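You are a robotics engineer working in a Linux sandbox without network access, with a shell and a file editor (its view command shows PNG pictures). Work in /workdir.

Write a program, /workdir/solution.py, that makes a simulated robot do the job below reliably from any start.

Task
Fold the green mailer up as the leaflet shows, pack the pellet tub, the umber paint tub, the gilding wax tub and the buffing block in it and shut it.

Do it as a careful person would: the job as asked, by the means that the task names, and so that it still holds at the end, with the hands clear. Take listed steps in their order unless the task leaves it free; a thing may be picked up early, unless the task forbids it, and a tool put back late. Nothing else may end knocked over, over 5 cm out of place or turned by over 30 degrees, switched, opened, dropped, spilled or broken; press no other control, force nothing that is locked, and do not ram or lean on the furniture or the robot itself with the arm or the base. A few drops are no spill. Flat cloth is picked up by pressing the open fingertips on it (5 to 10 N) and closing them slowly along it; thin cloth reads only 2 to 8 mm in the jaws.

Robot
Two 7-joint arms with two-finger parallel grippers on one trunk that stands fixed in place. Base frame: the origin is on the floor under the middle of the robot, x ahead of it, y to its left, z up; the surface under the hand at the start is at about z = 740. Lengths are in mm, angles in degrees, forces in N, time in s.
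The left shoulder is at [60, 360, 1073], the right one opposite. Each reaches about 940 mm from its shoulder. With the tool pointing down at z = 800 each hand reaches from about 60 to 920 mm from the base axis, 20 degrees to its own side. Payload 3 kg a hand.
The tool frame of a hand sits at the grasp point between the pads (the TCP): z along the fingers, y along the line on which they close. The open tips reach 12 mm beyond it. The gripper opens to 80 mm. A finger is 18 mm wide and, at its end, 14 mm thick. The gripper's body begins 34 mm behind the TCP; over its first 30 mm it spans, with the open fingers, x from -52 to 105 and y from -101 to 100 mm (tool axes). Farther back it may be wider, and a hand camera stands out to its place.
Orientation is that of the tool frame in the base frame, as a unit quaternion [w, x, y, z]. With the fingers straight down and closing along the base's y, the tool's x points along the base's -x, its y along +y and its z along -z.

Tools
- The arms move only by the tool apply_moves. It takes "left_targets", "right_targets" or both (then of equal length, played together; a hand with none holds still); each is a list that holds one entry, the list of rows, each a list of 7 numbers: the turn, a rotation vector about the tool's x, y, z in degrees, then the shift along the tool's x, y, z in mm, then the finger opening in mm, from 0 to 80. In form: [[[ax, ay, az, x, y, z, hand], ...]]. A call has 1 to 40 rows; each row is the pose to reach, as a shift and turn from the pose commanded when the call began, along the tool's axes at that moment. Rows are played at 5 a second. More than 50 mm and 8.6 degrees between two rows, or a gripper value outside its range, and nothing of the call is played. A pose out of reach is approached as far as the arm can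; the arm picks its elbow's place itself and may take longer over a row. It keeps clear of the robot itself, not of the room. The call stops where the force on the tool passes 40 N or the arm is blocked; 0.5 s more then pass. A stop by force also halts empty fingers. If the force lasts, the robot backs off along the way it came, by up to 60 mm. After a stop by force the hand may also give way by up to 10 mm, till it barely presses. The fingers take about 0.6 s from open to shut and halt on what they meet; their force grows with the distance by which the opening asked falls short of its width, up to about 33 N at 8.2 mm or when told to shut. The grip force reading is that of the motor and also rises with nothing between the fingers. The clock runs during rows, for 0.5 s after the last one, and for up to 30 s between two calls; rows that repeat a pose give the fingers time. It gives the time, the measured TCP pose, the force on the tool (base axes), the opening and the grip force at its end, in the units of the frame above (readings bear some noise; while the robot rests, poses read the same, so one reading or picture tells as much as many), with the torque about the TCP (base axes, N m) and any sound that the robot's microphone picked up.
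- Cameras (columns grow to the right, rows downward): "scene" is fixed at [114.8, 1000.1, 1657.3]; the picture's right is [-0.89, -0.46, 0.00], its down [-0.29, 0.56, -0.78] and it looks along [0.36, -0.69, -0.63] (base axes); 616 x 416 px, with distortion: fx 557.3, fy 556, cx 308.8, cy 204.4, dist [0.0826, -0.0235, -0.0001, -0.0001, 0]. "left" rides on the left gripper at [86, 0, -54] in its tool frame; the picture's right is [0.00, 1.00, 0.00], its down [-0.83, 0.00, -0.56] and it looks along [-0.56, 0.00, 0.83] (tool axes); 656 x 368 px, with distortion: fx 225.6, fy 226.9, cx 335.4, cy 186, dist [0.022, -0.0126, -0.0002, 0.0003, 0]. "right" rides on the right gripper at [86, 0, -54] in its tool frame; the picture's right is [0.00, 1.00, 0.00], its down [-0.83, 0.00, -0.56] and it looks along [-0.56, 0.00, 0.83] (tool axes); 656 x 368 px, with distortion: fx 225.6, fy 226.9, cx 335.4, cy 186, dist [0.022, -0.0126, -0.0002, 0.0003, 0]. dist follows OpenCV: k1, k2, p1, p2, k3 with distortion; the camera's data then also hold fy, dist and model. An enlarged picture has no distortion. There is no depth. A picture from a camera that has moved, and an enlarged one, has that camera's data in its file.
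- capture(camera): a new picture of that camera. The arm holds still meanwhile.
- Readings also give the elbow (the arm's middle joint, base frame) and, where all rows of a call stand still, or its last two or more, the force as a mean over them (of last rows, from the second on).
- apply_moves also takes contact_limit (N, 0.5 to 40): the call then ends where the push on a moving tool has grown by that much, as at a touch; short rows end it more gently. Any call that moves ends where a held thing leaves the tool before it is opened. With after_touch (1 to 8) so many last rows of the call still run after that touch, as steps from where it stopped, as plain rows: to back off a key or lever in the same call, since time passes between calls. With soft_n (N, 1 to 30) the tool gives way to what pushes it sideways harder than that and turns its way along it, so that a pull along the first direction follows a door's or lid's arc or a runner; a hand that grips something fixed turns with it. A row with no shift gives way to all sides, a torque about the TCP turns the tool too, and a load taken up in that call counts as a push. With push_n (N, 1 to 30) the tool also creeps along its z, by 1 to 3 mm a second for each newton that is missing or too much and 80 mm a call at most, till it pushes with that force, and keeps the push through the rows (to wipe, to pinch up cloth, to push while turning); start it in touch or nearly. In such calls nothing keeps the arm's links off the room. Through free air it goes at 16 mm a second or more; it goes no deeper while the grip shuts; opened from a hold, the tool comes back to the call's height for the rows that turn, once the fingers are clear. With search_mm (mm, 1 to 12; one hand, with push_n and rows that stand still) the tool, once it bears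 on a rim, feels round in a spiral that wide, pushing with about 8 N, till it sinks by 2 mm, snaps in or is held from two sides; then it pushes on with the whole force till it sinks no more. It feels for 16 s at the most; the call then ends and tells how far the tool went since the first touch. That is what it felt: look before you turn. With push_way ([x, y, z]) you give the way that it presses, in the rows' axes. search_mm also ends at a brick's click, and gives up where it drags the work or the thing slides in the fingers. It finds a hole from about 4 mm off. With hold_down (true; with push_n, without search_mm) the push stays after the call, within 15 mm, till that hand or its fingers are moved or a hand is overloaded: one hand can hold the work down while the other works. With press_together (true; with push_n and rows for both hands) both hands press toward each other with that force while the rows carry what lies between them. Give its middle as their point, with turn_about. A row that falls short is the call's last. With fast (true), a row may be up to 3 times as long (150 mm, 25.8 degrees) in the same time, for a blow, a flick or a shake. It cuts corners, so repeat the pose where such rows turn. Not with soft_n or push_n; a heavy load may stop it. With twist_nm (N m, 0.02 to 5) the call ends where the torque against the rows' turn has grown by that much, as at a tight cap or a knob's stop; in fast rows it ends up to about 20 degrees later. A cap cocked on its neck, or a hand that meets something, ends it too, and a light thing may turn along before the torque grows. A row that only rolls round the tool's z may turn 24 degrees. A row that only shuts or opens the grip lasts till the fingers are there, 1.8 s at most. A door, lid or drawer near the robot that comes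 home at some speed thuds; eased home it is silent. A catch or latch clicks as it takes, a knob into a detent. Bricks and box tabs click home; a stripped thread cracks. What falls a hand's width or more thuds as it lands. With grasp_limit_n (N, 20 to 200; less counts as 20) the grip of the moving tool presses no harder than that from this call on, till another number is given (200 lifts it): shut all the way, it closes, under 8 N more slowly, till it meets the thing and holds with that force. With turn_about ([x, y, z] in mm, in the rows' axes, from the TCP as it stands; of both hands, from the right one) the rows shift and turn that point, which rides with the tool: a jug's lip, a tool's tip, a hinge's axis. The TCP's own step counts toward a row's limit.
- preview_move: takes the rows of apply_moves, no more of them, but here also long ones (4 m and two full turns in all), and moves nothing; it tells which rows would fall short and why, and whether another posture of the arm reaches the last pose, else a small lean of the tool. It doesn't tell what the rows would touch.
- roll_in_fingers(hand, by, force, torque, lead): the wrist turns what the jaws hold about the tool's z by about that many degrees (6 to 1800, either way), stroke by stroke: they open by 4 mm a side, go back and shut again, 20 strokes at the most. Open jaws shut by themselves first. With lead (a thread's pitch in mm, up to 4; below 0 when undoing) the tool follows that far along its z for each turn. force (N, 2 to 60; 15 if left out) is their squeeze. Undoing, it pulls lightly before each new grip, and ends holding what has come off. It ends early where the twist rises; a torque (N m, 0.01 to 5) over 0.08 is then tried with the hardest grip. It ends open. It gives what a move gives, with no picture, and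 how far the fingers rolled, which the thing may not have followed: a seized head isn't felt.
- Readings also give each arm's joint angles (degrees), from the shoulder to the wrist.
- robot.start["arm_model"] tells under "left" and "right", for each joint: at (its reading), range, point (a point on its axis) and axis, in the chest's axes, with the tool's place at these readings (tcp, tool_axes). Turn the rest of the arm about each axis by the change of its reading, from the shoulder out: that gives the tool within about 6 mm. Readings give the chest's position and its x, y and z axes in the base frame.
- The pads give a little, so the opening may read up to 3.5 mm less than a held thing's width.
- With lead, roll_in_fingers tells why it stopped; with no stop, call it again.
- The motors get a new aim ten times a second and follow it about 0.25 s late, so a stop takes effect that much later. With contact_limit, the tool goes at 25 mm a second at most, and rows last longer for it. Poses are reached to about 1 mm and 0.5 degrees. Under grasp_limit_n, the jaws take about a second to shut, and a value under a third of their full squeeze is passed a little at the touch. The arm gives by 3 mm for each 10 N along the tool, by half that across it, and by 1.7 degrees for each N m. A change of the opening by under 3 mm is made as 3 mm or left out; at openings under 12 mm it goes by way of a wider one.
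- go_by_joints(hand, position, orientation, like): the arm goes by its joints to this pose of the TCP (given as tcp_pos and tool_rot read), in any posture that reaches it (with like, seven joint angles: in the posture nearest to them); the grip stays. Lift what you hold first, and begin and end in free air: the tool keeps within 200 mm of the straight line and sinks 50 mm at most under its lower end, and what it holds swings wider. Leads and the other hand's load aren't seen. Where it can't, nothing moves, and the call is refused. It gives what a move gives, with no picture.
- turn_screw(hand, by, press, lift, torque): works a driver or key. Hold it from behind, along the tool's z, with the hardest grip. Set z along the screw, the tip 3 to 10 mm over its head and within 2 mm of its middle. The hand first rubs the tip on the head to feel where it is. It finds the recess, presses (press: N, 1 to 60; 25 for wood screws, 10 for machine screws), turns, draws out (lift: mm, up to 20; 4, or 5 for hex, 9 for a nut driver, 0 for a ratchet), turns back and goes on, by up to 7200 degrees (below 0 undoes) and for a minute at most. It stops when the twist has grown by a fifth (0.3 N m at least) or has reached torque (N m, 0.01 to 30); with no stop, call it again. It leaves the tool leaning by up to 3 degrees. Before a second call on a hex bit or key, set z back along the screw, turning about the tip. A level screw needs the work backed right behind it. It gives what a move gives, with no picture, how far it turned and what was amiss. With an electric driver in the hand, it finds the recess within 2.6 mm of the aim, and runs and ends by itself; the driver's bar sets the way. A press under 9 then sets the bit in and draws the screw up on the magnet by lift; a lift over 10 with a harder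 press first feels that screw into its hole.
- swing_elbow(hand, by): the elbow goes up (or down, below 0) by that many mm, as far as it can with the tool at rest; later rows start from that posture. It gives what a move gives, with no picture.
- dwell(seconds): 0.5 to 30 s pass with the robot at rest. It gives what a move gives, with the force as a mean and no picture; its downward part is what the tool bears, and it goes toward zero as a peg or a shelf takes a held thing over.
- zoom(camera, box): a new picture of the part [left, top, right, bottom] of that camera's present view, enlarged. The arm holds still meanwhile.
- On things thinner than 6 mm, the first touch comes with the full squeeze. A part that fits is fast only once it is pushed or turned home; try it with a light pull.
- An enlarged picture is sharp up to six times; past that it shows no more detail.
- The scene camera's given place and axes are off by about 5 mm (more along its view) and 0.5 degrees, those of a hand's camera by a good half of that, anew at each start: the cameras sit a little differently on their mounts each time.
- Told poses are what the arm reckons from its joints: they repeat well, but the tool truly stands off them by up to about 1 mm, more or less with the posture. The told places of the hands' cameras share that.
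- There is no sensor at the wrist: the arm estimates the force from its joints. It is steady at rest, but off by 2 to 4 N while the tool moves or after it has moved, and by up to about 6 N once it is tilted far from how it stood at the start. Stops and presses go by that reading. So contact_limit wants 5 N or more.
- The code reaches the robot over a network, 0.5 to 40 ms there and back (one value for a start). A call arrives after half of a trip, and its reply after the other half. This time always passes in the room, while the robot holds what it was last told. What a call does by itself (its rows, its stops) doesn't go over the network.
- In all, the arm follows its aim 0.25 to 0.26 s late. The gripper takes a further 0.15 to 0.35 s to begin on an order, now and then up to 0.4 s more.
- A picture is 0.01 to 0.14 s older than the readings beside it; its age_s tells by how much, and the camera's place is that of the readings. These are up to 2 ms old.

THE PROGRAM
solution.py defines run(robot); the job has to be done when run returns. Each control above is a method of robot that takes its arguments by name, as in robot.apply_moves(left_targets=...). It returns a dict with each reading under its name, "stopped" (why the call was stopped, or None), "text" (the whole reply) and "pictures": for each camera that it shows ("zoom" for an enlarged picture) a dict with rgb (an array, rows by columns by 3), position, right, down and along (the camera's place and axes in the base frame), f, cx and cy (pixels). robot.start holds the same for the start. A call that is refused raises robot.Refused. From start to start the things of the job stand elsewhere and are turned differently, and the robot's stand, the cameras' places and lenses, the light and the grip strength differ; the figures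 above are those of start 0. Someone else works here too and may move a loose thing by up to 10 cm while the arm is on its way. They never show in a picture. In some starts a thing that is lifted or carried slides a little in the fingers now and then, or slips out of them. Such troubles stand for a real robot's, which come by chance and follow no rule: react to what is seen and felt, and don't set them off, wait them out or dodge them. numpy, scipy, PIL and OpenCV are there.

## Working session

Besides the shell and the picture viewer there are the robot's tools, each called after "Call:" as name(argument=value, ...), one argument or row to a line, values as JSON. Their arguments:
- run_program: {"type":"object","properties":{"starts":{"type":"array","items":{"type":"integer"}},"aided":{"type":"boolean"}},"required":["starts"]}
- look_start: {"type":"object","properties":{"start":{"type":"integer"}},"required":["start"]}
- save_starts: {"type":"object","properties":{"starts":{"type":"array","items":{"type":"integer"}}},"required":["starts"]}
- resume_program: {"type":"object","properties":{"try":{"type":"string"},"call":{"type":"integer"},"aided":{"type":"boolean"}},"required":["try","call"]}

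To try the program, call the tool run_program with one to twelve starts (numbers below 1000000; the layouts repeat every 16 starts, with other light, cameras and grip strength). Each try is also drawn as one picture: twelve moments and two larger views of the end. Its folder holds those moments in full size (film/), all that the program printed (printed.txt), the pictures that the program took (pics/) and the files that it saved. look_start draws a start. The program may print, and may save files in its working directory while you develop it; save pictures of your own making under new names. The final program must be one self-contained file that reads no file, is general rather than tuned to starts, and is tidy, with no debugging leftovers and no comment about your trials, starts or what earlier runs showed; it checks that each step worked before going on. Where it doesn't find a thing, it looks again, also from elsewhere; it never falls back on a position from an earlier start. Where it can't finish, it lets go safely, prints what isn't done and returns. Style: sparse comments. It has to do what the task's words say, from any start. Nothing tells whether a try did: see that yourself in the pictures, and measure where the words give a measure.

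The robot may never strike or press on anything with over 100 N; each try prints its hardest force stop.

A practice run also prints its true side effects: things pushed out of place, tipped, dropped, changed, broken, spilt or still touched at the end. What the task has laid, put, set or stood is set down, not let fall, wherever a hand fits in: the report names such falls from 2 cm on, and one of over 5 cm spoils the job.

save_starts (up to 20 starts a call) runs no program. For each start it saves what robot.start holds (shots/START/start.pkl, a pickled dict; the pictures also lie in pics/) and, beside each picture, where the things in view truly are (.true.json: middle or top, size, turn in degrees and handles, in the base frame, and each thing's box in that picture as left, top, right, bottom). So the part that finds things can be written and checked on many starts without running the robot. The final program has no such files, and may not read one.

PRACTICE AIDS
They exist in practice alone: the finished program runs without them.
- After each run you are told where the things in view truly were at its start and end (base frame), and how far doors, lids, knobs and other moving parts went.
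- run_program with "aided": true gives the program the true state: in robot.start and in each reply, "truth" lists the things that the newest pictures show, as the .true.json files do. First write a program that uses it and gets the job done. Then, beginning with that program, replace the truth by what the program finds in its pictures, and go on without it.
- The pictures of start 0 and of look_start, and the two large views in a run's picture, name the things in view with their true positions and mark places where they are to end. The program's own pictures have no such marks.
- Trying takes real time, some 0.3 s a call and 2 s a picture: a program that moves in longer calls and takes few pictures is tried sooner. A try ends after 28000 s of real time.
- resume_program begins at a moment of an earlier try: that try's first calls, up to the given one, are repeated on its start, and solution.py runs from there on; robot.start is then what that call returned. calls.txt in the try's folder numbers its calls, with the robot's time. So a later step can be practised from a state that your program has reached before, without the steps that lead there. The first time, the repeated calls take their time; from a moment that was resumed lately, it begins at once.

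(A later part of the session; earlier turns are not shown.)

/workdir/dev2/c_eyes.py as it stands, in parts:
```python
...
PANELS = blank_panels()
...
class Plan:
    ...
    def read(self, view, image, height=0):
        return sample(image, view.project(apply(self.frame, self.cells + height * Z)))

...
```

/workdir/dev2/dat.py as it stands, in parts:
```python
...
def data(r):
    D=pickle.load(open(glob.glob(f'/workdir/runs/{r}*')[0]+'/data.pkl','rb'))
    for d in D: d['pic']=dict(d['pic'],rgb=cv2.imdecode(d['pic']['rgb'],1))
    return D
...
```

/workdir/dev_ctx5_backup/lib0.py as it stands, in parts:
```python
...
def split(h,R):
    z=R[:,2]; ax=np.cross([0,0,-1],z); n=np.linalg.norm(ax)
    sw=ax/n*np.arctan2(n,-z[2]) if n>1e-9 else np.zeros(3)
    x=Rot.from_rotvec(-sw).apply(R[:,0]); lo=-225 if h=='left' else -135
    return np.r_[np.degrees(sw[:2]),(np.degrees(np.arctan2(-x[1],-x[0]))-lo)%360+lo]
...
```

```bash
cd /workdir && cat dev2/b_arms.py dev2/d_steps.py
```

```text
class Arms:
    """Plays paths given in `frame`. A waypoint is a pose or (pose, opening); None keeps the pose."""

    def __init__(self, robot):
        self.robot, self.reply = robot, robot.start
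        self.frame = np.eye(4)
        self.sent = {side: self.measured(side) for side in SIDES}
        self.goal = {side: (self.sent[side], min(80.0, self.opening(side))) for side in SIDES}
        self.trail = []
        self.heard = ''

    def measured(self, side):
        w, x, y, z = self.reply[HAND[side] + '_tool_rot']
        return pose(self.reply[HAND[side] + '_tcp_pos'], Rotation.from_quat([x, y, z, w]).as_matrix())

    def place(self, side):
        return np.linalg.inv(self.frame) @ self.measured(side)

    def tip(self, side):
        return apply(self.place(side), TIP)

    def force(self, side):
        return self.frame[:3, :3].T @ self.reply[HAND[side] + '_contact_force']

    def opening(self, side):
        return float(self.reply[HAND[side] + '_grip_width'])

    def reaches(self, side, place):
        """Whether the hand can stand upright at that place and be lifted from there."""
        return 315 < np.linalg.norm((self.frame @ place)[:2, 3] - (60, 360 * side)) < 778

    def settle(self):
        """In free air: brings the elbows back up and drops what stops have added to the aims."""
        for side in SIDES:
            place = self.goal[side][0]
            if abs(self.reply[HAND[side] + '_joint angles'][2]) > 25:
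                x, y, z, w = Rotation.from_matrix(place[:3, :3]).as_quat().tolist()
                swing = -side * np.degrees(np.arctan2(place[1, 3] - 360 * side, place[0, 3] - 60))
                try:
                    self.reply = self.robot.go_by_joints(
                        hand=HAND[side], position=place[:3, 3].tolist(), orientation=[w, x, y, z],
                        like=[float(swing), -20, 0, 135, 0, 65, float(swing) - 90])
                    self.sent[side] = place
                except self.robot.Refused as refusal:
                    print(refusal)
            if max(apart(self.sent[side], self.measured(side)) / np.array([1.6, 0.9])) > 1:
                self.sent[side] = self.measured(side)

    def dwell(self, seconds):
        self.reply = self.robot.dwell(seconds=seconds)

    def go(self, side, path, step=40, **options):
        return self.play(self.rows({side: path}, step), [side], **options)

    def both(self, left, right, step=40, **options):
        return self.play(self.rows({LEFT: left, RIGHT: right}, step), SIDES, **options)

    def pair(self, side, own, other, **options):
        return self.both(*((own, other) if side == LEFT else (other, own)), **options)

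    def grip(self, side, opening, **options):
        return self.go(side, [(None, opening)] * 3, **options)

    def rows(self, paths, step):
        rows, last = [], dict(self.goal)
        for index in range(max(map(len, paths.values()))):
            aim, count = dict(last), 1
            for side, path in paths.items():
                if index < len(path):
                    place, opening = path[index] if isinstance(path[index], tuple) else (path[index], last[side][1])
                    aim[side] = (last[side][0] if place is None else self.frame @ place, opening)
                marks = [between(side, last[side][0], aim[side][0], k / 6) for k in range(7)]
                length, angle = 6 * np.max([apart(a, b) for a, b in zip(marks, marks[1:])], axis=0)
                count = max(count, int(np.ceil(max(length / step, angle / 8) - 1e-6)))
            for k in range(1, count + 1):
                rows.append({side: (between(side, last[side][0], aim[side][0], k / count), aim[side][1])
                             for side in SIDES})
            last = aim
        return rows

    def send(self, rows, sides, options):
        targets = {}
        for side in sides:
            inverse, lines = np.linalg.inv(self.sent[side]), []
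            for row in rows:
                move = inverse @ row[side][0]
                angles = Rotation.from_matrix(move[:3, :3]).as_rotvec(degrees=True)
                lines.append([float(v) for v in (*angles, *move[:3, 3], row[side][1])])
            targets[HAND[side] + '_targets'] = [lines]
        try:
            self.reply = self.robot.apply_moves(**targets, **options)
        except self.robot.Refused as refusal:
            raise Snag(str(refusal))
        self.heard += ' '.join(re.findall(r'heard:(.*)', self.reply['text']))

    def play(self, rows, sides, slack=8, **options):
        """Returns why a touch or a lost load ended the path. A first stop by force is tried again."""
        persist = True
        while rows:
            batch, before = rows[:40], self.goal
            self.send(batch, sides, options)
            why, text = self.reply['stopped'], self.reply['text']
            done = min([len(batch), *map(int, re.findall(r'(?:stopped in|out of reach[^:\n]*:) row (\d+)', text))])
            self.trail += [before] + batch[:done - 1]
            self.goal = batch[done - 1]
            forced = bool(why) and ('passed its limit' in why or 'blocked' in why)
            for side in SIDES:
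                short = HAND[side] + ' hand out of reach' in text and self.lag(side) > 2
                if forced or (side in sides and (why or short)):
                    self.sent[side] = self.measured(side)
                elif side in sides:
                    self.sent[side] = self.goal[side][0]
                if short and self.lag(side) > slack:
                    raise Snag('the %s hand cannot get there' % HAND[side])
            if why and not forced:
                self.goal = {side: (self.sent[side], self.goal[side][1]) for side in SIDES}
                return why
            rows = rows[done:]
            if forced:
                if not persist:
                    raise Snag(why)
                persist, sides = False, SIDES
                rows = self.lead_in(self.goal, 4) + rows
            elif rows:
                rows = self.lead_in(rows[0], 45) + rows[1:]

    def lag(self, side):
        return max(apart(self.measured(side), self.goal[side][0]))

    def lead_in(self, row, step):
        gaps = np.array([apart(self.sent[side], row[side][0]) for side in SIDES])
        count = max(1, int(np.ceil(max(gaps[:, 0].max() / step, gaps[:, 1].max() / 8.2))))
        return [{side: (between(side, self.sent[side], row[side][0], k / count), row[side][1]) for side in SIDES}
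                for k in range(1, count + 1)]

    def mark(self):
        """From here on the hands can leave by opening and going up."""
        self.trail = []

    def back_out(self):
        rows, self.trail = self.trail[::-1], []
        try:
            if rows:
                self.play(self.lead_in(rows[0], 10) + rows[1:], SIDES)
        except Snag:
            pass
        self.goal = {side: (self.sent[side], self.goal[side][1]) for side in SIDES}
        self.both(*[[(None, max(40.0, self.goal[side][1]))] * 4 for side in SIDES])
        self.both(*[[shifted(self.place(side), z=np.clip(240 - self.tip(side)[2], 0, 120))] for side in SIDES])
        self.mark()


def stand_by(side, x=-60):
    return at((x, 180, 330), -90, side=side)


def drag_blank(arms, frames):
    """Cages the blank by two opposite inside corners and leads it through as many of the poses as it can.

    Returns how far the board's top lies above the frame's origin.
    """
    def finger(side, corner, frame, z, slack=0):
        return frame @ at((*side * (corner + slack * np.sign(corner)), z), -90 * side * np.sign(corner[1]))

    def usable(corner, frame):
        azimuth = wrap(heading(frame) + np.degrees(np.arctan2(corner[1], corner[0])))
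        return 20 <= azimuth <= 160 and all(arms.reaches(side, finger(side, corner, frame, 0, 5)) for side in SIDES)

    corners = np.array([(76 * sx, 159 * sy) for sx in (1, -1) for sy in SIDES])
    counts = [np.cumprod([usable(corner, frame) for frame in frames]).sum() for corner in corners]
    if max(counts) < 2:
        raise Unfinished('the blank lies out of reach')
    corner, frames = corners[np.argmax(counts)], frames[:max(counts)]
    first = lambda side, z: finger(side, corner, frames[0], z, 9)
    last = lambda side, z: finger(side, corner, frames[-1], z, 4)
    arms.both(*[[(first(side, 150), 0), first(side, 14)] for side in SIDES])
    floor = {}
    for side in SIDES:
        touched = arms.go(side, [first(side, -4)], step=2, contact_limit=7)
        floor[side] = arms.tip(side)[2] + arms.force(side)[2] / 20 if touched else 0.0
        arms.go(side, [first(side, floor[side] + 0.3)])
    arms.mark()
    arms.both(*[[finger(side, corner, frame, floor[side] + 0.3) for frame in frames] for side in SIDES], step=9)
    arms.mark()
    arms.both(*[[last(side, floor[side] + 1), last(side, 120)] for side in SIDES])
    return np.mean(list(floor.values()))


def raise_front_wall(arms):
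    """The wall overhangs the table's edge, so a finger gets under it."""
    hold = lambda z, x=26: at((x, 20, z), 180, 20, part=TOE)
    push = lambda x, z, lean: at((x, -25, z), 0, lean, part=HEEL)
    arc = lambda angle: push(*((-59, 1.5) + 48 * way(180 - angle) + 1.5 * way(270 - angle)), min(29 + angle / 3, 40))
    arms.both([(at((20, 60, 150), -130), 80), hold(20)], [(at((-126, -170, 200)), 0)])
    arms.go(LEFT, [hold(2), hold(-4.5, 24), hold(-4.5, 24)], step=3)
    arms.mark()
    arms.go(RIGHT, [push(-126, 70, 20), push(-126, 10, 20)])
    arms.go(RIGHT, [push(-126, -22, 20), push(-109, -22, 20)], step=8)
    arms.go(RIGHT, [push(-109, -10, 25), push(-107, 0, 29), push(-106, 8, 32), arc(20)], step=2.5)
    arms.go(RIGHT, [arc(a) for a in (*range(30, 131, 10), 131, 131)], step=8)
    arms.dwell(8)
    arms.go(RIGHT, [arc(100), arc(70), push(-105, 55, 35), push(-110, 110, 15)], step=25)
    arms.mark()
    arms.both([shifted(hold(130), 34)], [at((-110, -150, 200))])


def pinch_front_wall(arms, side, y, lean=24, z=36):
    spot = lambda x, height: at((x, y, height), -90 * side, lean)
    arms.go(side, [(spot(-68, 100), 60), spot(-68, z), spot(-62, z)] + [(spot(-59, z), 0)] * 6, grasp_limit_n=200)
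    if not 0.5 < arms.opening(side) < 9:
        raise Snag('the front wall is not between the fingers')
    arms.mark()
    return spot(-59, z)


def let_go(arms, side, held):
    arms.grip(side, 44)
    arms.go(side, [shifted(held, -7, 0, 70)])
    arms.mark()


def slide_box(arms, goal):
    held = pinch_front_wall(arms, RIGHT, -30, 10)
    arms.go(RIGHT, [goal @ held] * 2, step=15)
    arms.grip(RIGHT, 44)
    arms.go(RIGHT, [goal @ shifted(held, -7, 0, 70)])


def hook(x, y, z):
    return at((x, y, z), tilt=58, part=(9, 40, -12))


def hook_at(angle, y=82.5):
    x, z = (59, 1.5) + 186 * way(angle) + 1.5 * way(angle - 90)
    return hook(x, y, z)


def raise_back_wall(arms, angle):
    """One hand hooks under the tuck flap and swings lid and wall up; the other holds the blank down."""
    arms.go(LEFT, [(at((200, 200, 260), tilt=20), 80)])
    if angle < 25:
        held = pinch_front_wall(arms, RIGHT, 50, 10, 32)
        rolled = lambda by: hinge((0, -149, 0), X, by) @ held
        arms.go(LEFT, [hook(250, 170, 70)])
        arms.go(RIGHT, [rolled(18)], step=25)
        arms.go(LEFT, [hook(247, 140, 51), hook(247, 76, 51)], step=30)
        arms.both([hook(247, 76, 51), hook(241, 83, 51)], [rolled(14), held, held], step=12)
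        let_go(arms, RIGHT, held)
        arms.go(RIGHT, [(at((0, -15, 85)), 80), at((0, -15, 18))])
        arms.both([hook_at(15.5)], [at((0, -15, -3))] * 3, step=5)
        arms.go(LEFT, [hook_at(a) for a in np.linspace(20, 92, 13)], step=15)
        angle = 42
        arms.go(LEFT, [hook_at(a) for a in (80, 60, angle)], step=25)
        arms.go(RIGHT, [at((0, -15, 80)), at((-20, -120, 90), 20)])
    else:
        angle -= 10
        arms.go(LEFT, [hook_at(angle, 170), hook_at(angle)])
    arms.go(RIGHT, [(at((0, -197, 80), 90), 70), at((0, -197, 14), 90)])
    arms.go(RIGHT, [at((0, -197, -4), 90)] * 3, step=5)
    arms.mark()
    arms.go(LEFT, [hook_at(a) for a in np.linspace(angle, 138, 18)], step=15)
    arms.dwell(10)
    arms.go(LEFT, [hook_at(a) for a in (115, 100, 80, 62)] + [hook_at(58, 170)], step=25)
    arms.mark()
    arms.both([at((80, 240, 280), -30)], [at((0, -197, 120), 90)])


def fold_ears(arms, side, back_wall, ends):
    """The other hand has the front wall."""
    def finger(end, angle):
        wall = back_wall + 6 if end > 0 else 90
        x, y = (59 + 35 / np.tan(np.radians(wall)), 95) + 42 * way(90 + angle) + 11.5 * way(angle)
        if end < 0:
            return at((-x, y, 31), part=(0, -47, 12), side=side)
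        share = np.clip(angle / 90, 0, 1)
        return at((x, y, 35), -50 * (1 - share), 25 - 13 * share, part=(0, -47, 12), side=side)

    for end in ends:
        outside = shifted(finger(end, -10), y=35 * side)
        arms.go(side, [(shifted(outside, z=70), 80), outside, finger(end, -10)])
        arms.go(side, [finger(end, a) for a in (*range(0, 91, 15), 102, 114, 126, 138)], step=15)
        arms.dwell(6)
        arms.go(side, [finger(end, a) for a in (110, 85, 60)] + [shifted(finger(end, 60), 0, 30 * side, 70)], step=25)
        arms.mark()


def on_side_wall(angle, reach, off=1.5):
    return (-5, *((98, 1.5) + reach * way(angle) + off * way(angle - 90)))


def raise_side_wall(arms, side, held):
    """Rolling the box against the pinned panel sets the crease, so that a finger fits under the panel."""
    pin = lambda y, z: at((-5, y, z), tilt=20, part=(0, 14, 12), side=side)
    rolled = lambda by: hinge((0, 98 * side, 1.5), -side * X, by) @ held
    arms.go(side, [(pin(203, 70), 0), pin(203, 14)])
    arms.go(side, [pin(203, -3)] * 3, step=5)
    arms.go(-side, [rolled(a) for a in np.linspace(5, 42 if side == RIGHT else 39, 9)], step=20, slack=20)
    arms.dwell(4)
    arms.go(-side, [rolled(29)], step=20)
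    arms.go(side, [pin(203, 25), pin(259, 50)])
    arms.go(-side, [rolled(a) for a in (22, 15, 8, 3, 0)], step=20)
    arms.mark()
    under = lambda point, tilt=44: at(point, tilt=tilt, part=(0, 40, -3), side=side)
    arc = lambda angle, reach=118: under(on_side_wall(angle, reach), np.interp(angle, (15, 90), (44, 15)))
    arms.go(side, [(under((-5, 250, 60)), 80), under((-5, 240, 26)), arc(12)], step=25)
    arms.go(side, [arc(a) for a in np.linspace(21, 90, 9)], step=20)
    arms.dwell(4)
    arms.go(side, [arc(70), arc(50), arc(38), arc(38, 170), shifted(arc(38, 170), z=70)], step=25)
    arms.mark()


def level_hand(y, z, lean, part):
    return at((0, y, z), 90, lean, part=part)


LEVEL_APPROACH = [at((-50, 240, 220)), at((-10, 220, 150), 90, -40)]


def on_ears(z, y=101):
    return level_hand(y, z, -78, (-9, 0, 3))


def hold_ears(arms):
    """The left hand lies level on the two left ears and draws them together, which rights both end walls."""
    arms.go(LEFT, [(place, 76) for place in LEVEL_APPROACH] + [on_ears(85, 150), on_ears(70)])
    path, opening = [], 76
    for width, z in ((62, 59.5), (50, 57), (40, 54.5), (40, 51)):
        path += [(on_ears(z), opening)] * 3 + [(on_ears(z), width)] * 3
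        opening = width
    arms.go(LEFT, path + [(on_ears(54), 46)] * 4)
    arms.mark()


def leave_level(arms):
    here = arms.place(LEFT)
    arms.go(LEFT, [shifted(here, z=14), shifted(here, 0, 60, 25)] + LEVEL_APPROACH[::-1], step=30)
    arms.mark()


def roll_side_wall(arms, side):
    """Stands the wall up, rolls the inner wall over the ears and squeezes the two together."""
    def push(a):
        return at(on_side_wall(a, 100, 3), tilt=np.interp(a, (30, 90), (30, 10)), part=(0, -39, 12), side=side)

    def over(a):
        y, z = (96, 58) + 42 * way(90 + a) + 3.5 * way(a)
        part = (0, np.interp(a, (60, 90), (-39, -25)), 12)
        return at((-5, y, z), tilt=10 * (1 - a / 90), part=part, side=side)

    inside = lambda y, z, width=50: (at((-5, y, z), part=(0, -width / 2, 12), side=side), width)
    arms.go(side, [(shifted(push(34), 0, 50 * side, 60), 50), shifted(push(34), y=35 * side), push(34)])
    arms.go(side, [push(a) for a in np.linspace(34, 88, 5)], step=20)
    arms.go(side, [over(a) for a in range(15, 91, 15)], step=15)
    arms.go(side, [inside(55, 50), inside(56, 40), inside(60, 30), inside(62, 21)], step=8)
    arms.go(side, [inside(70, 19, 34)] * 2 + [inside(80, 19, 22)] * 2, step=8)


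def click_side_wall(arms, side):
    """The fingers squeeze the doubled wall and push it down until both tabs have clicked."""
    astride = lambda z, width: (at((-2, 95, z), side=side), width)
    for squeeze in (5, 0):
        arms.go(side, [astride(19, 20)] * 2 + [astride(19, squeeze)] * 7, step=8, grasp_limit_n=200)
        arms.go(side, [astride(z, squeeze) for z in np.repeat((15, 12, 9, 19), 3)], step=10)
        arms.go(side, [astride(19, 20)] * 3)
        arms.go(side, [astride(z, 20) for z in (22, 22, 17, 14, 11, 11, 11, 22)], step=8)
        if arms.heard.count('click') >= 2:
            return True
    return False


def fold_wing(arms, side, tuck_x):
    """The other hand steadies the upright lid by the tuck flap."""
    grasp = lambda x, z: at((x, 50, z), -90, 20, side=-side)

    def finger(angle):
        x, y = (61, 87) + 38 * way(90 + angle) + 11.5 * way(angle)
        return at((x, y, 130), -45 * (1 - np.clip(angle / 90, 0, 1)), 15, part=(0, -47, 12), side=side)

    arms.go(-side, [(grasp(tuck_x, 260), 60), grasp(tuck_x, 201)] + [(grasp(59.5, 201), 0)] * 6, grasp_limit_n=200)
    if not 0.5 < arms.opening(-side) < 9:
        raise Snag('the tuck flap is not between the fingers')
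    arms.mark()
    outside = shifted(finger(-12), y=40 * side)
    arms.go(side, [(shifted(outside, -90, 20 * side, 30), 80), shifted(outside, z=30), outside, finger(-12)])
    arms.go(side, [finger(a) for a in (7, 26, 45, 60, 75, 90, 102, 114, 125, 135, 145, 153, 160)], step=15)
    arms.dwell(6)
    arms.go(side, [finger(135), finger(105), finger(75), shifted(finger(75), -20, 50 * side, 20)], step=25)
    arms.mark()
    arms.grip(-side, 50)
    arms.go(-side, [grasp(59.5, 265)])


def on_lid(slope, reach=114.4, off=0.0):
    """(x, z) of a point of the lid, which stands `slope` degrees open; by default the tuck flap's hinge."""
    return (59, 59.5) + reach * way(180 - slope) + off * way(90 - slope)


def on_tuck(slope, fold, reach, off=1.5):
    return on_lid(slope) + reach * way(180 - slope + fold) + off * way(90 - slope + fold)


def across(point, tilt, part=TIP, side=LEFT):
    """The fingers close along x; the hand tilts toward the front."""
    return at((point[0], 0, point[1]), -90, 0, -tilt, part, side)


def hold_box(arms):
    spot = lambda z, y=92.5: level_hand(y, z, -85, HEEL)
    arms.go(LEFT, [(place, 70) for place in LEVEL_APPROACH] + [spot(90, 150), spot(72)])
    arms.go(LEFT, [spot(56.5)] * 3, step=4)
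    if arms.tip(LEFT)[2] < 67.5:
        raise Snag('the hand missed the top of the wall')
    arms.mark()


def crease_tuck(arms, tuck_x):
    """A pinch starts the fold; the palm then presses the flap's edge down."""
    def pinch(share):
        tilt = 36 * share
        return across(on_lid(90 + 8 * share) + 21 * way(90 + tilt) - (0, 2.5 * share), tilt, side=RIGHT)

    def palm(slope, fold, z=0):
        part = (0, -np.interp(fold, (20, 60), (25, 38)), -34)
        return across(on_tuck(slope, fold, 52, 0) + (0, z), np.interp(fold, (25, 80, 115), (4, 14, 33)), part, RIGHT)

    over = shifted(pinch(0), tuck_x - 59)
    arms.go(RIGHT, [(shifted(over, z=60), 56), over] + [(pinch(0), 0)] * 5, grasp_limit_n=200)
    if not 0.5 < arms.opening(RIGHT) < 9:
        raise Snag('the tuck flap is not between the fingers')
    arms.go(RIGHT, [pinch(share) for share in (0.25, 0.5, 0.75, 1)])
    arms.dwell(3)
    arms.go(RIGHT, [across(on_lid(92) + 21 * way(114), 24, side=RIGHT)])
    arms.grip(RIGHT, 80)
    arms.go(RIGHT, [palm(90, 24, 12), palm(90, 24)])
    arms.mark()
    arms.go(RIGHT, [palm(np.interp(fold, (35, 112), (89, 85)), fold) for fold in np.linspace(35, 112, 10)], step=10)
    arms.dwell(6)
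    arms.go(RIGHT, [palm(85, 95), palm(85, 80), palm(87, 62), palm(88, 55, 20), palm(88, 55, 70)], step=15)
    arms.mark()


def lower_lid(arms):
    """Bends the lid down once, so that it stays about half shut."""
    def finger(slope):
        x, z = on_lid(slope, 92, 1.5)
        return at((x, 0, z), part=TOE)

    arms.go(RIGHT, [(shifted(finger(108), z=110), 60), finger(108)])
    arms.go(RIGHT, [finger(slope) for slope in (*range(98, 7, -10), 4)], step=18)
    arms.dwell(4)
    arms.go(RIGHT, [finger(15), finger(30), finger(45), finger(60), at((-20, -120, 260))], step=25)
    arms.mark()


def cap(slope, x=0, z=0):
    """The shut left fingers stand behind the back wall while the palm keeps the lid at `slope`."""
    tilt = 0.42 * slope - 1
    up, front, normal = way(90 - tilt), way(180 - tilt), way(90 - slope)
    tip = np.zeros(2)
    for _ in range(4):
        reach = np.clip((61 - tip[1]) / up[1], 0, 36)
        tip[0] = 61.5 + max(-14 * front[0], -(14 + reach / 3) * front[0] - reach * up[0])
        tip[1] += (1.5 - (tip + 46 * up + 98 * front - (59, 59.5)) @ normal) / normal[1]
    return across(tip + (x - 6, z), -tilt)


def shut_lid(arms):
    """The right hand keeps the tuck flap folded under while the left palm brings the lid down."""
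    push = lambda point: at((point[0], -10, point[1]), 0, 45, part=HEEL)
    arms.both([(at((70, 40, 220), -90), 0), cap(40, 14, 50), cap(40, 12)], [(at((-110, -120, 220), 0, 20), 60)])
    arms.mark()
    arms.both([cap(33)], [push((-115, 160)), push(on_tuck(34, 15, 33))])
    arms.go(RIGHT, [push(on_tuck(34, fold, 33)) for fold in (40, 55, 68, 80, 92, 104, 116, 116)], step=6)
    steps = ((27, 117, 31), (27, 117, 31), (22, 116, 26), (22, 116, 26), (18, 113, 20), (18, 113, 20))
    arms.both([cap(slope) for slope, _, _ in steps], [push(on_tuck(*step)) for step in steps], step=5)
    arms.go(RIGHT, [push((-70, 80)), push((-110, 85))], step=10)
    for slope in (12, 6, 0, -4):
        arms.go(LEFT, [cap(slope, 2)] * 2, step=4)
        if slope > 0 and arms.force(LEFT)[2] > 16:
            break
    else:
        arms.dwell(4)
    arms.mark()
    arms.both([cap(0, 6, 12), cap(0, 30, 130)], [push((-120, 110)), at((-110, -120, 220), 0, 20)], step=25)
```

```bash
cd /workdir && cat dev2/vt.py dev2/dat.py /tmp/t1.py
```

```text
import sys,time; sys.path.insert(0,'/workdir/dev2')
from dat import *
exec(open('/workdir/dev2/a_geo.py').read()); exec(open('/workdir/dev2/c_eyes.py').read())
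np.set_printoptions(precision=1,suppress=True,linewidth=170)
MOUNT=pose((86,0,-54),np.c_[(0,1,0),(-.828,0,-.561),(-.561,0,.828)])
def mkview(d,e=None):
    p=d['pic']; side=LEFT if d['cam']=='left' else RIGHT
    hand=pose(p['position'],np.c_[p['right'],p['down'],p['along']])@np.linalg.inv(MOUNT)
    v=View(p,side,hand,56 if d['tag']=='hover' else 80); v.rgb=cv2.undistort(p['rgb'],v.lens,np.array(p['dist']))
    if e: v.mount(e.mounts[side])
    return v
def draw(v,state,s=2):
    im=v.rgb.copy(); im[np.isnan(v.greenness)]//=2; im=cv2.resize(im,None,fx=s,fy=s,interpolation=cv2.INTER_CUBIC)
    px=(v.project(placed(panel_poses(state),CORNER_PANEL,CORNERS))+.5)*s-.5
    for P in np.split(px,np.flatnonzero(np.diff(CORNER_PANEL))+1): cv2.polylines(im,[np.int32(P*16)],True,(255,0,0),1,cv2.LINE_AA,4)
    c=px.mean(0).astype(int); x0=max(0,c[0]-160*s); y0=max(0,min(c[1]-130*s,108*s))
    return im[y0:y0+260*s,x0:x0+320*s]
def start(D):
    e=Eyes(None,None); V=[mkview(d) for d in D[:6]]
    ok=e.find_blank(V[:2]); e.calibrate(V); return e,V,ok
def err(e,T):
    m=T['green mailer']; return np.array([e.state['x']-m['centre'][0],e.state['y']-m['centre'][1],wrap(e.state['angle']-m['yaw']-90)])
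RUNS=('065_start9','067_start6','067_start1','069_start5','069_start13','070_start15','070_start4','070_start12','067_start5','065_start1')
import pickle,numpy as np,cv2,glob
def data(r):
    D=pickle.load(open(glob.glob(f'/workdir/runs/{r}*')[0]+'/data.pkl','rb'))
    for d in D: d['pic']=dict(d['pic'],rgb=cv2.imdecode(d['pic']['rgb'],1))
    return D
def sheet(ims,cols,out,s=1):
    ims=[cv2.resize(i,None,fx=s,fy=s,interpolation=cv2.INTER_AREA if s<1 else cv2.INTER_CUBIC) for i in ims]
    h,w=max(i.shape[0] for i in ims),max(i.shape[1] for i in ims)
    ims=[cv2.copyMakeBorder(i,0,h-i.shape[0],0,w-i.shape[1],0) for i in ims]
    ims+=[np.zeros_like(ims[0])]*(-len(ims)%cols)
    cv2.imwrite('/workdir/pics/'+out,np.vstack([np.hstack(ims[k:k+cols]) for k in range(0,len(ims),cols)])[:,:,::-1])
exec(open('/workdir/dev2/vt.py').read())
ims=[]
for r in RUNS:
    D=data(r); t=time.time(); e,V,ok=start(D)
    print(r,ok,err(e,D[5]['truth']),round(e.state['z'],1),e.mounts[1],e.mounts[-1],len(e.errors),round(e.errors.std(),2),round(e.errors.mean(),2),round(time.time()-t,1))
    if r=='070_start12': ims=[draw(v,e.state) for v in (V[0],V[3],V[4],V[5])]
sheet(ims,2,'m1.png')
```

View /workdir/pics/m1.png

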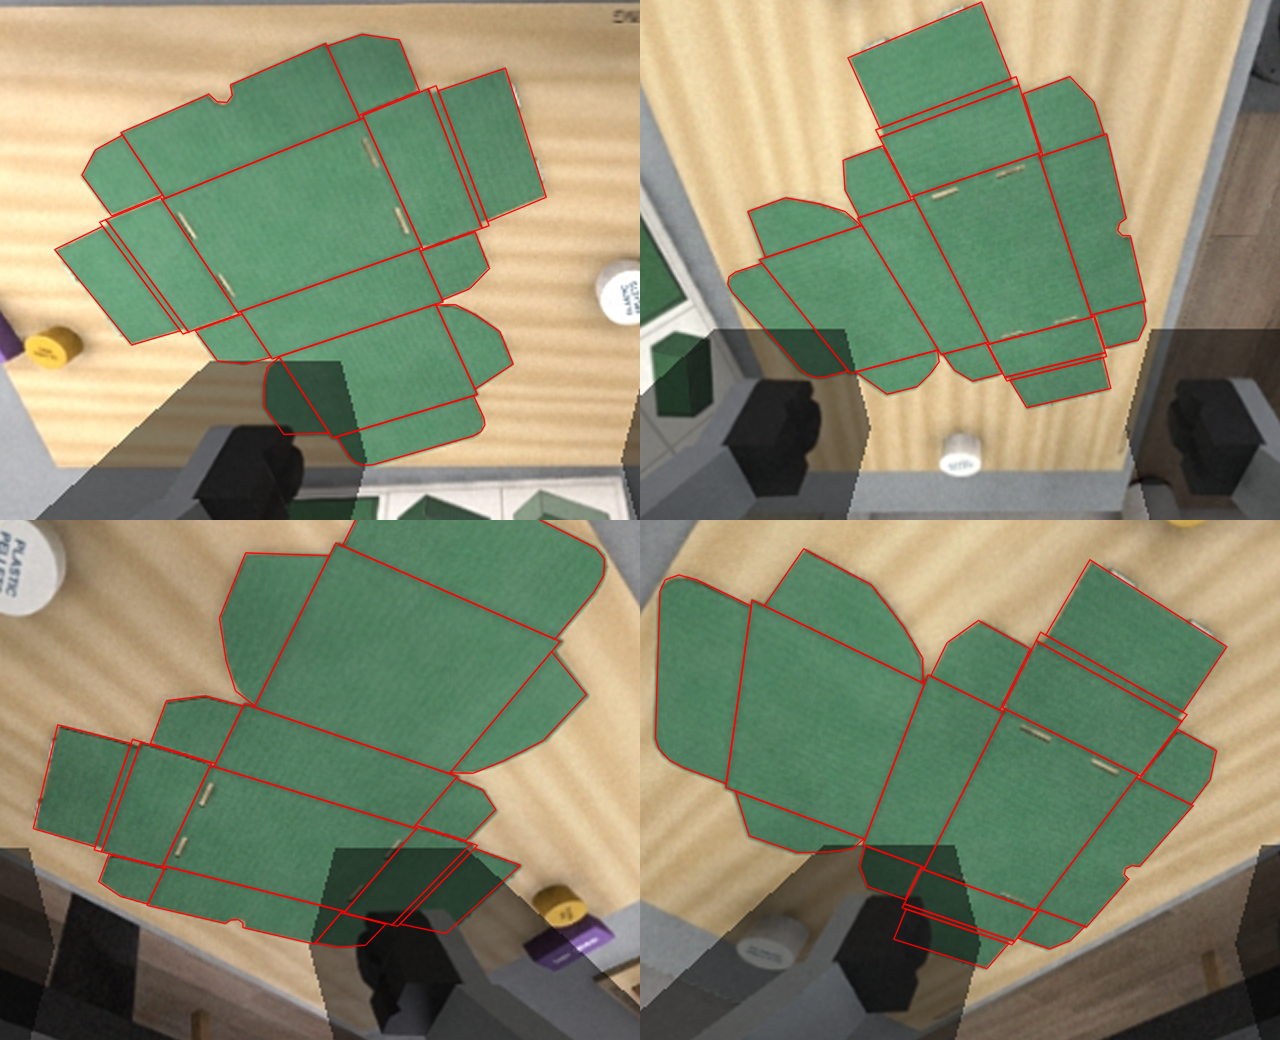

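```bash
cd /workdir && cat > /tmp/t2.py <<'E'
exec(open('/workdir/dev2/vt.py').read())
D=data('065_start9')
for i,d in enumerate(D): print(i,d['cam'],d['tag'],d['call'],d['step'])
print(D[-1]['truth'].keys())
print(D[-1]['truth']['green mailer lid'])
E
python3 /tmp/t2.py | awk '{printf "%s | ", $0}'
```

```text
0 left survey 2 survey:256 | 1 right survey 3 survey:256 | 2 left survey 5 survey:256 | 3 right survey 6 survey:256 | 4 left survey 8 survey:256 | 5 right survey 9 survey:256 | 6 left things 11 find_things:262 | 7 right things 13 find_things:262 | 8 left hover 15 refine_thing:263 | 9 left things 25 find_things:262 | 10 right hover 27 refine_thing:263 | 11 right things 37 find_things:262 | 12 left mailer 39 find_mailer:261 | 13 right mailer 40 find_mailer:261 | 14 left mailer 49 find_mailer:261 | 15 right mailer 50 find_mailer:261 | 16 left mailer 61 find_mailer:261 | 17 right mailer 62 find_mailer:261 | 18 left mailer 83 find_mailer:261 | 19 right mailer 84 find_mailer:261 | 20 left mailer 90 find_mailer:261 | 21 right mailer 91 find_mailer:261 | 22 left mailer 104 find_mailer:261 | 23 right mailer 105 find_mailer:261 | 24 left mailer 118 find_mailer:261 | 25 right mailer 119 find_mailer:261 | 26 left mailer 135 find_mailer:261 | 27 right mailer 136 find_mailer:261 | 28 left mailer 152 find_mailer:261 | 29 right mailer 153 find_mailer:261 | 30 left mailer 169 find_mailer:261 | 31 right mailer 170 find_mailer:261 | 32 left mailer 186 find_mailer:261 | 33 right mailer 187 find_mailer:261 | 34 left things 189 find_things:262 | 35 right things 191 find_things:262 | 36 left mailer 193 find_mailer:261 | 37 right mailer 194 find_mailer:261 | 38 left hover 196 refine_thing:263 | 39 left packed 207 find_packed:264 | 40 left mailer 209 find_mailer:261 | 41 right mailer 210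 find_mailer:261 | 42 right hover 212 refine_thing:263 | 43 right packed 223 find_packed:264 | 44 left mailer 225 find_mailer:261 | 45 right mailer 226 find_mailer:261 | 46 right hover 228 refine_thing:263 | 47 right packed 237 find_packed:264 | 48 left mailer 239 find_mailer:261 | 49 right mailer 240 find_mailer:261 | 50 right hover 242 refine_thing:263 | 51 right packed 251 find_packed:264 | 52 left mailer 253 find_mailer:261 | 53 right mailer 254 find_mailer:261 | 54 left mailer 263 find_mailer:261 | 55 right mailer 264 find_mailer:261 | 56 left mailer 273 find_mailer:261 | 57 right mailer 274 find_mailer:261 | 58 left mailer 292 find_mailer:261 | 59 right mailer 293 find_mailer:261 | 60 left mailer 306 find_mailer:261 | 61 right mailer 307 find_mailer:261 | dict_keys(['green mailer', 'pellet tub', 'green mailer inside', 'umber paint tub', 'gilding wax tub', 'buffing block', 'green mailer left outer wall', 'green mailer left front ear', 'green mailer left wall top', 'green mailer left inner wall', 'green mailer front wall', 'green mailer left back ear', 'green mailer right inner wall', 'green mailer back wall', 'packing board', 'green mailer right wall top', 'green mailer right outer wall', 'green mailer right front ear', 'green mailer right back ear', 'green mailer left lid wing', 'green mailer right lid wing', 'green mailer lid', 'green mailer tuck flap', 'dial thermometer']) | {'name': 'green mailer lid', 'centre': [546.0, 163.0, 806.0], 'moves': 'turns', 'axis': [0.02, -1.0, 0.0], 'pivot': [604.0, 164.0, 808.0], 'now': 90.9, 'shut_open': [90.0, 0.0]} | 
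```

```bash
cd /workdir && cat > /tmp/t2.py <<'E'
exec(open('/workdir/dev2/vt.py').read())
names=[n for n in PANELS if n!='floor']
ab=lambda n:''.join(w[0] for w in n.split()).upper()
for r in ('065_start9','069_start13'):
    D=data(r); print(r,' '.join('%4s'%ab(n) for n in names))
    for i,d in enumerate(D):
        if d['tag'] in('mailer','held') and d['cam']=='right':
            T=d['truth']; m=T['green mailer']
            print('%2d %-6s '%(i,d['tag']),' '.join('%4.0f'%T.get('green mailer '+n,{}).get('now',np.nan) for n in names),m['centre'],m['yaw']+90,m['tilt'])
E
python3 /tmp/t2.py
```

```text
065_start9   FW   BW    L   TF  LFE  LBE  LOW  LWT  LIW  LLW  RFE  RBE  ROW  RWT  RIW  RLW
13 mailer     0   -0    0   -0   -0    0    0    0    0    0   -0    0    0    0    0    0 [548.0, 164.0, 750.0] 1.0 0
15 mailer    -0   -0    0   -0    0   -0   -0    0    0    0    0    0    0    0    0    0 [485.0, 163.0, 751.0] 1.0 0
17 mailer    71   -0    0   -0    0    0    0    0    0    0    0    0    0    0    0    0 [496.0, 159.0, 750.0] 3.0 0
19 mailer    71   79    1   -1    0   -1    0   -0    0   -1    0   -1   -0    0    0    1 [496.0, 161.0, 751.0] 3.0 0
21 mailer    71   73    0   -1    0   -1   -0    0    0   -1    0   -1    0    0    0    1 [524.0, 162.0, 750.0] 1.0 0
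23 mailer    71   72   -0   -1   83   80    0   -0   -0   -1    0   -1    0    0    0    1 [528.0, 160.0, 750.0] 1.0 0
25 mailer    72   76   -0   -1   83   79    0   -0   -0   -1   78   76    0    0    0    1 [531.0, 163.0, 750.0] 1.0 0
27 mailer    72   72   -0   -1   83   79    0   -0   -0   -1   78   87   44    1    1    1 [534.0, 165.0, 750.0] 1.0 0
29 mailer    88   88   -0   -1   67   66    0   -0   -0   -1   90   90   90   83   96    1 [536.0, 158.0, 750.0] 1.0 0
31 mailer    90   88   -0   -1   86   79   88    1    1   -1   90   90   90   83   96    1 [540.0, 159.0, 750.0] 1.0 0
33 mailer    90   88   -0   -1   90   90   90   83   97   -1   90   90   90   83   96    1 [540.0, 162.0, 750.0] 1.0 0
37 mailer    90   88   -0   -1   90   90   90   83   97   -1   90   90   90   83   96    1 [540.0, 162.0, 750.0] 1.0 0
41 mailer    90   89   -0   -1   90   90   90   83   97   -1   90   90   90   83   96    1 [542.0, 163.0, 750.0] 1.0 0
45 mailer    90   89   -0   -1   90   90   90   83   97   -1   90   90   90   83   96    1 [545.0, 163.0, 750.0] 1.0 0
49 mailer    90   89   -0   -1   90   90   90   83   97   -1   90   90   90   83   96    1 [545.0, 163.0, 750.0] 1.0 0
53 mailer    90   89   -0   -1   90   90   90   83   97   -1   90   90   90   83   96    1 [545.0, 163.0, 750.0] 1.0 0
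55 mailer    90   90   -0    0   90   90   90   83   97   -1   90   90   90   83   96   96 [545.0, 163.0, 750.0] 1.0 0
57 mailer    90   90   -0   -0   90   90   90   83   97   96   90   90   90   83   96   96 [545.0, 163.0, 750.0] 1.0 0
59 mailer    90   91   50   60   90   90   90   91   88   96   90   90   90   83   96   96 [546.0, 163.0, 750.0] 1.0 0
61 mailer    89   91   91   89   90   90   90   91   88   96   90   90   90   84   96   96 [546.0, 163.0, 750.0] 1.0 0
069_start13   FW   BW    L   TF  LFE  LBE  LOW  LWT  LIW  LLW  RFE  RBE  ROW  RWT  RIW  RLW
15 mailer     0   -0    0   -0   -0    0    0    0    0    0   -0    0    0   -0  nan    0 [548.0, 7.0, 750.0] 110.0 0
17 mailer     0   -0    0   -0    0    0   -0    0    0    0   -0    0   -0    0    0    0 [528.0, 4.0, 750.0] 87.0 0
19 mailer    -1   -0    0   -0    0    0   -0    0    0    0    0    0    0    0    0    0 [394.0, 51.0, 751.0] 0.0 0
21 mailer    75    0   -0   -0    0    0    0    0    0    0    0    0    0    0    0    0 [396.0, 51.0, 750.0] 1.0 0
23 mailer    76   77    1   -1    0   -1    0    0    0    2    0   -1    0   -0    0    1 [384.0, 49.0, 751.0] 6.0 0
25 mailer    75   69   -1   -1    0   -1   -0   -0    0    1    0   -1    0   -0    0    1 [520.0, 50.0, 750.0] 0.0 0
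27 mailer    76   74   -1   -1   82   82   -0   -0    0    1    0   -1    0   -0    0    1 [520.0, 48.0, 750.0] 0.0 0
29 mailer    76   72   -1   -1   82   81    0    0    0    1   80   76    0   -0    0    1 [520.0, 51.0, 750.0] 0.0 0
31 mailer    76   70   -1   -1   82   81    0    0    0    1   80   88   46    1    1    1 [520.0, 52.0, 750.0] 0.0 0
32 held      84   83   -0   -1   80   79    0    0    0    1   80   88   46    1    1    1 [520.0, 52.0, 750.0] 0.0 0
34 mailer    87   87   -0   -1   69   71    0   -0    0    1   90   90   90   80   99    1 [522.0, 50.0, 750.0] 1.0 0
36 mailer    90   87   -0   -1   82   79   46    1    1    1   90   90   90   80   99    1 [523.0, 52.0, 750.0] 0.0 0
38 mailer    90   89   -0   -1   90   90   90   82   98    1   90   90   90   80   99    1 [523.0, 53.0, 750.0] 0.0 0
42 mailer    90   89   -0   -1   90   90   89   82   98    1   90   90   90   80   99    1 [523.0, 53.0, 750.0] 0.0 0
46 mailer    88   90   -0   -1   90   90   89   82   98    1   90   90   90   80   99    1 [525.0, 53.0, 750.0] 0.0 0
50 mailer    87   90   -0   -1   90   90   90   82   98    1   90   90   90   80   99    1 [529.0, 55.0, 750.0] -1.0 0
54 mailer    87   90   -0   -1   90   90   90   82   98    1   90   90   90   80   99    1 [529.0, 55.0, 750.0] -1.0 0
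58 mailer    87   90   -0   -1   90   90   90   82   98    1   90   90   90   80   99    1 [529.0, 55.0, 750.0] -1.0 0
60 mailer    91   90    0   -0   90   90   89   82   98    1   90   90   90   80   99   96 [529.0, 53.0, 750.0] -1.0 0
62 mailer    89   90    0   -0   90   90   90   82   98   94   90   90   90   80   99   96 [530.0, 54.0, 750.0] -1.0 0
64 mailer    89   89   -1   64   90   90   90   88   91   94   90   90   90   80   99   96 [530.0, 53.0, 750.0] -1.0 0
66 mailer    89   91   50   63   90   90   90   90   89   94   90   90   90   80   99   96 [530.0, 53.0, 750.0] -1.0 0
68 mailer    87   91   91   88   90   90   90   90   89   94   90   90   90   80   99   96 [531.0, 53.0, 750.0] -1.0 0
```

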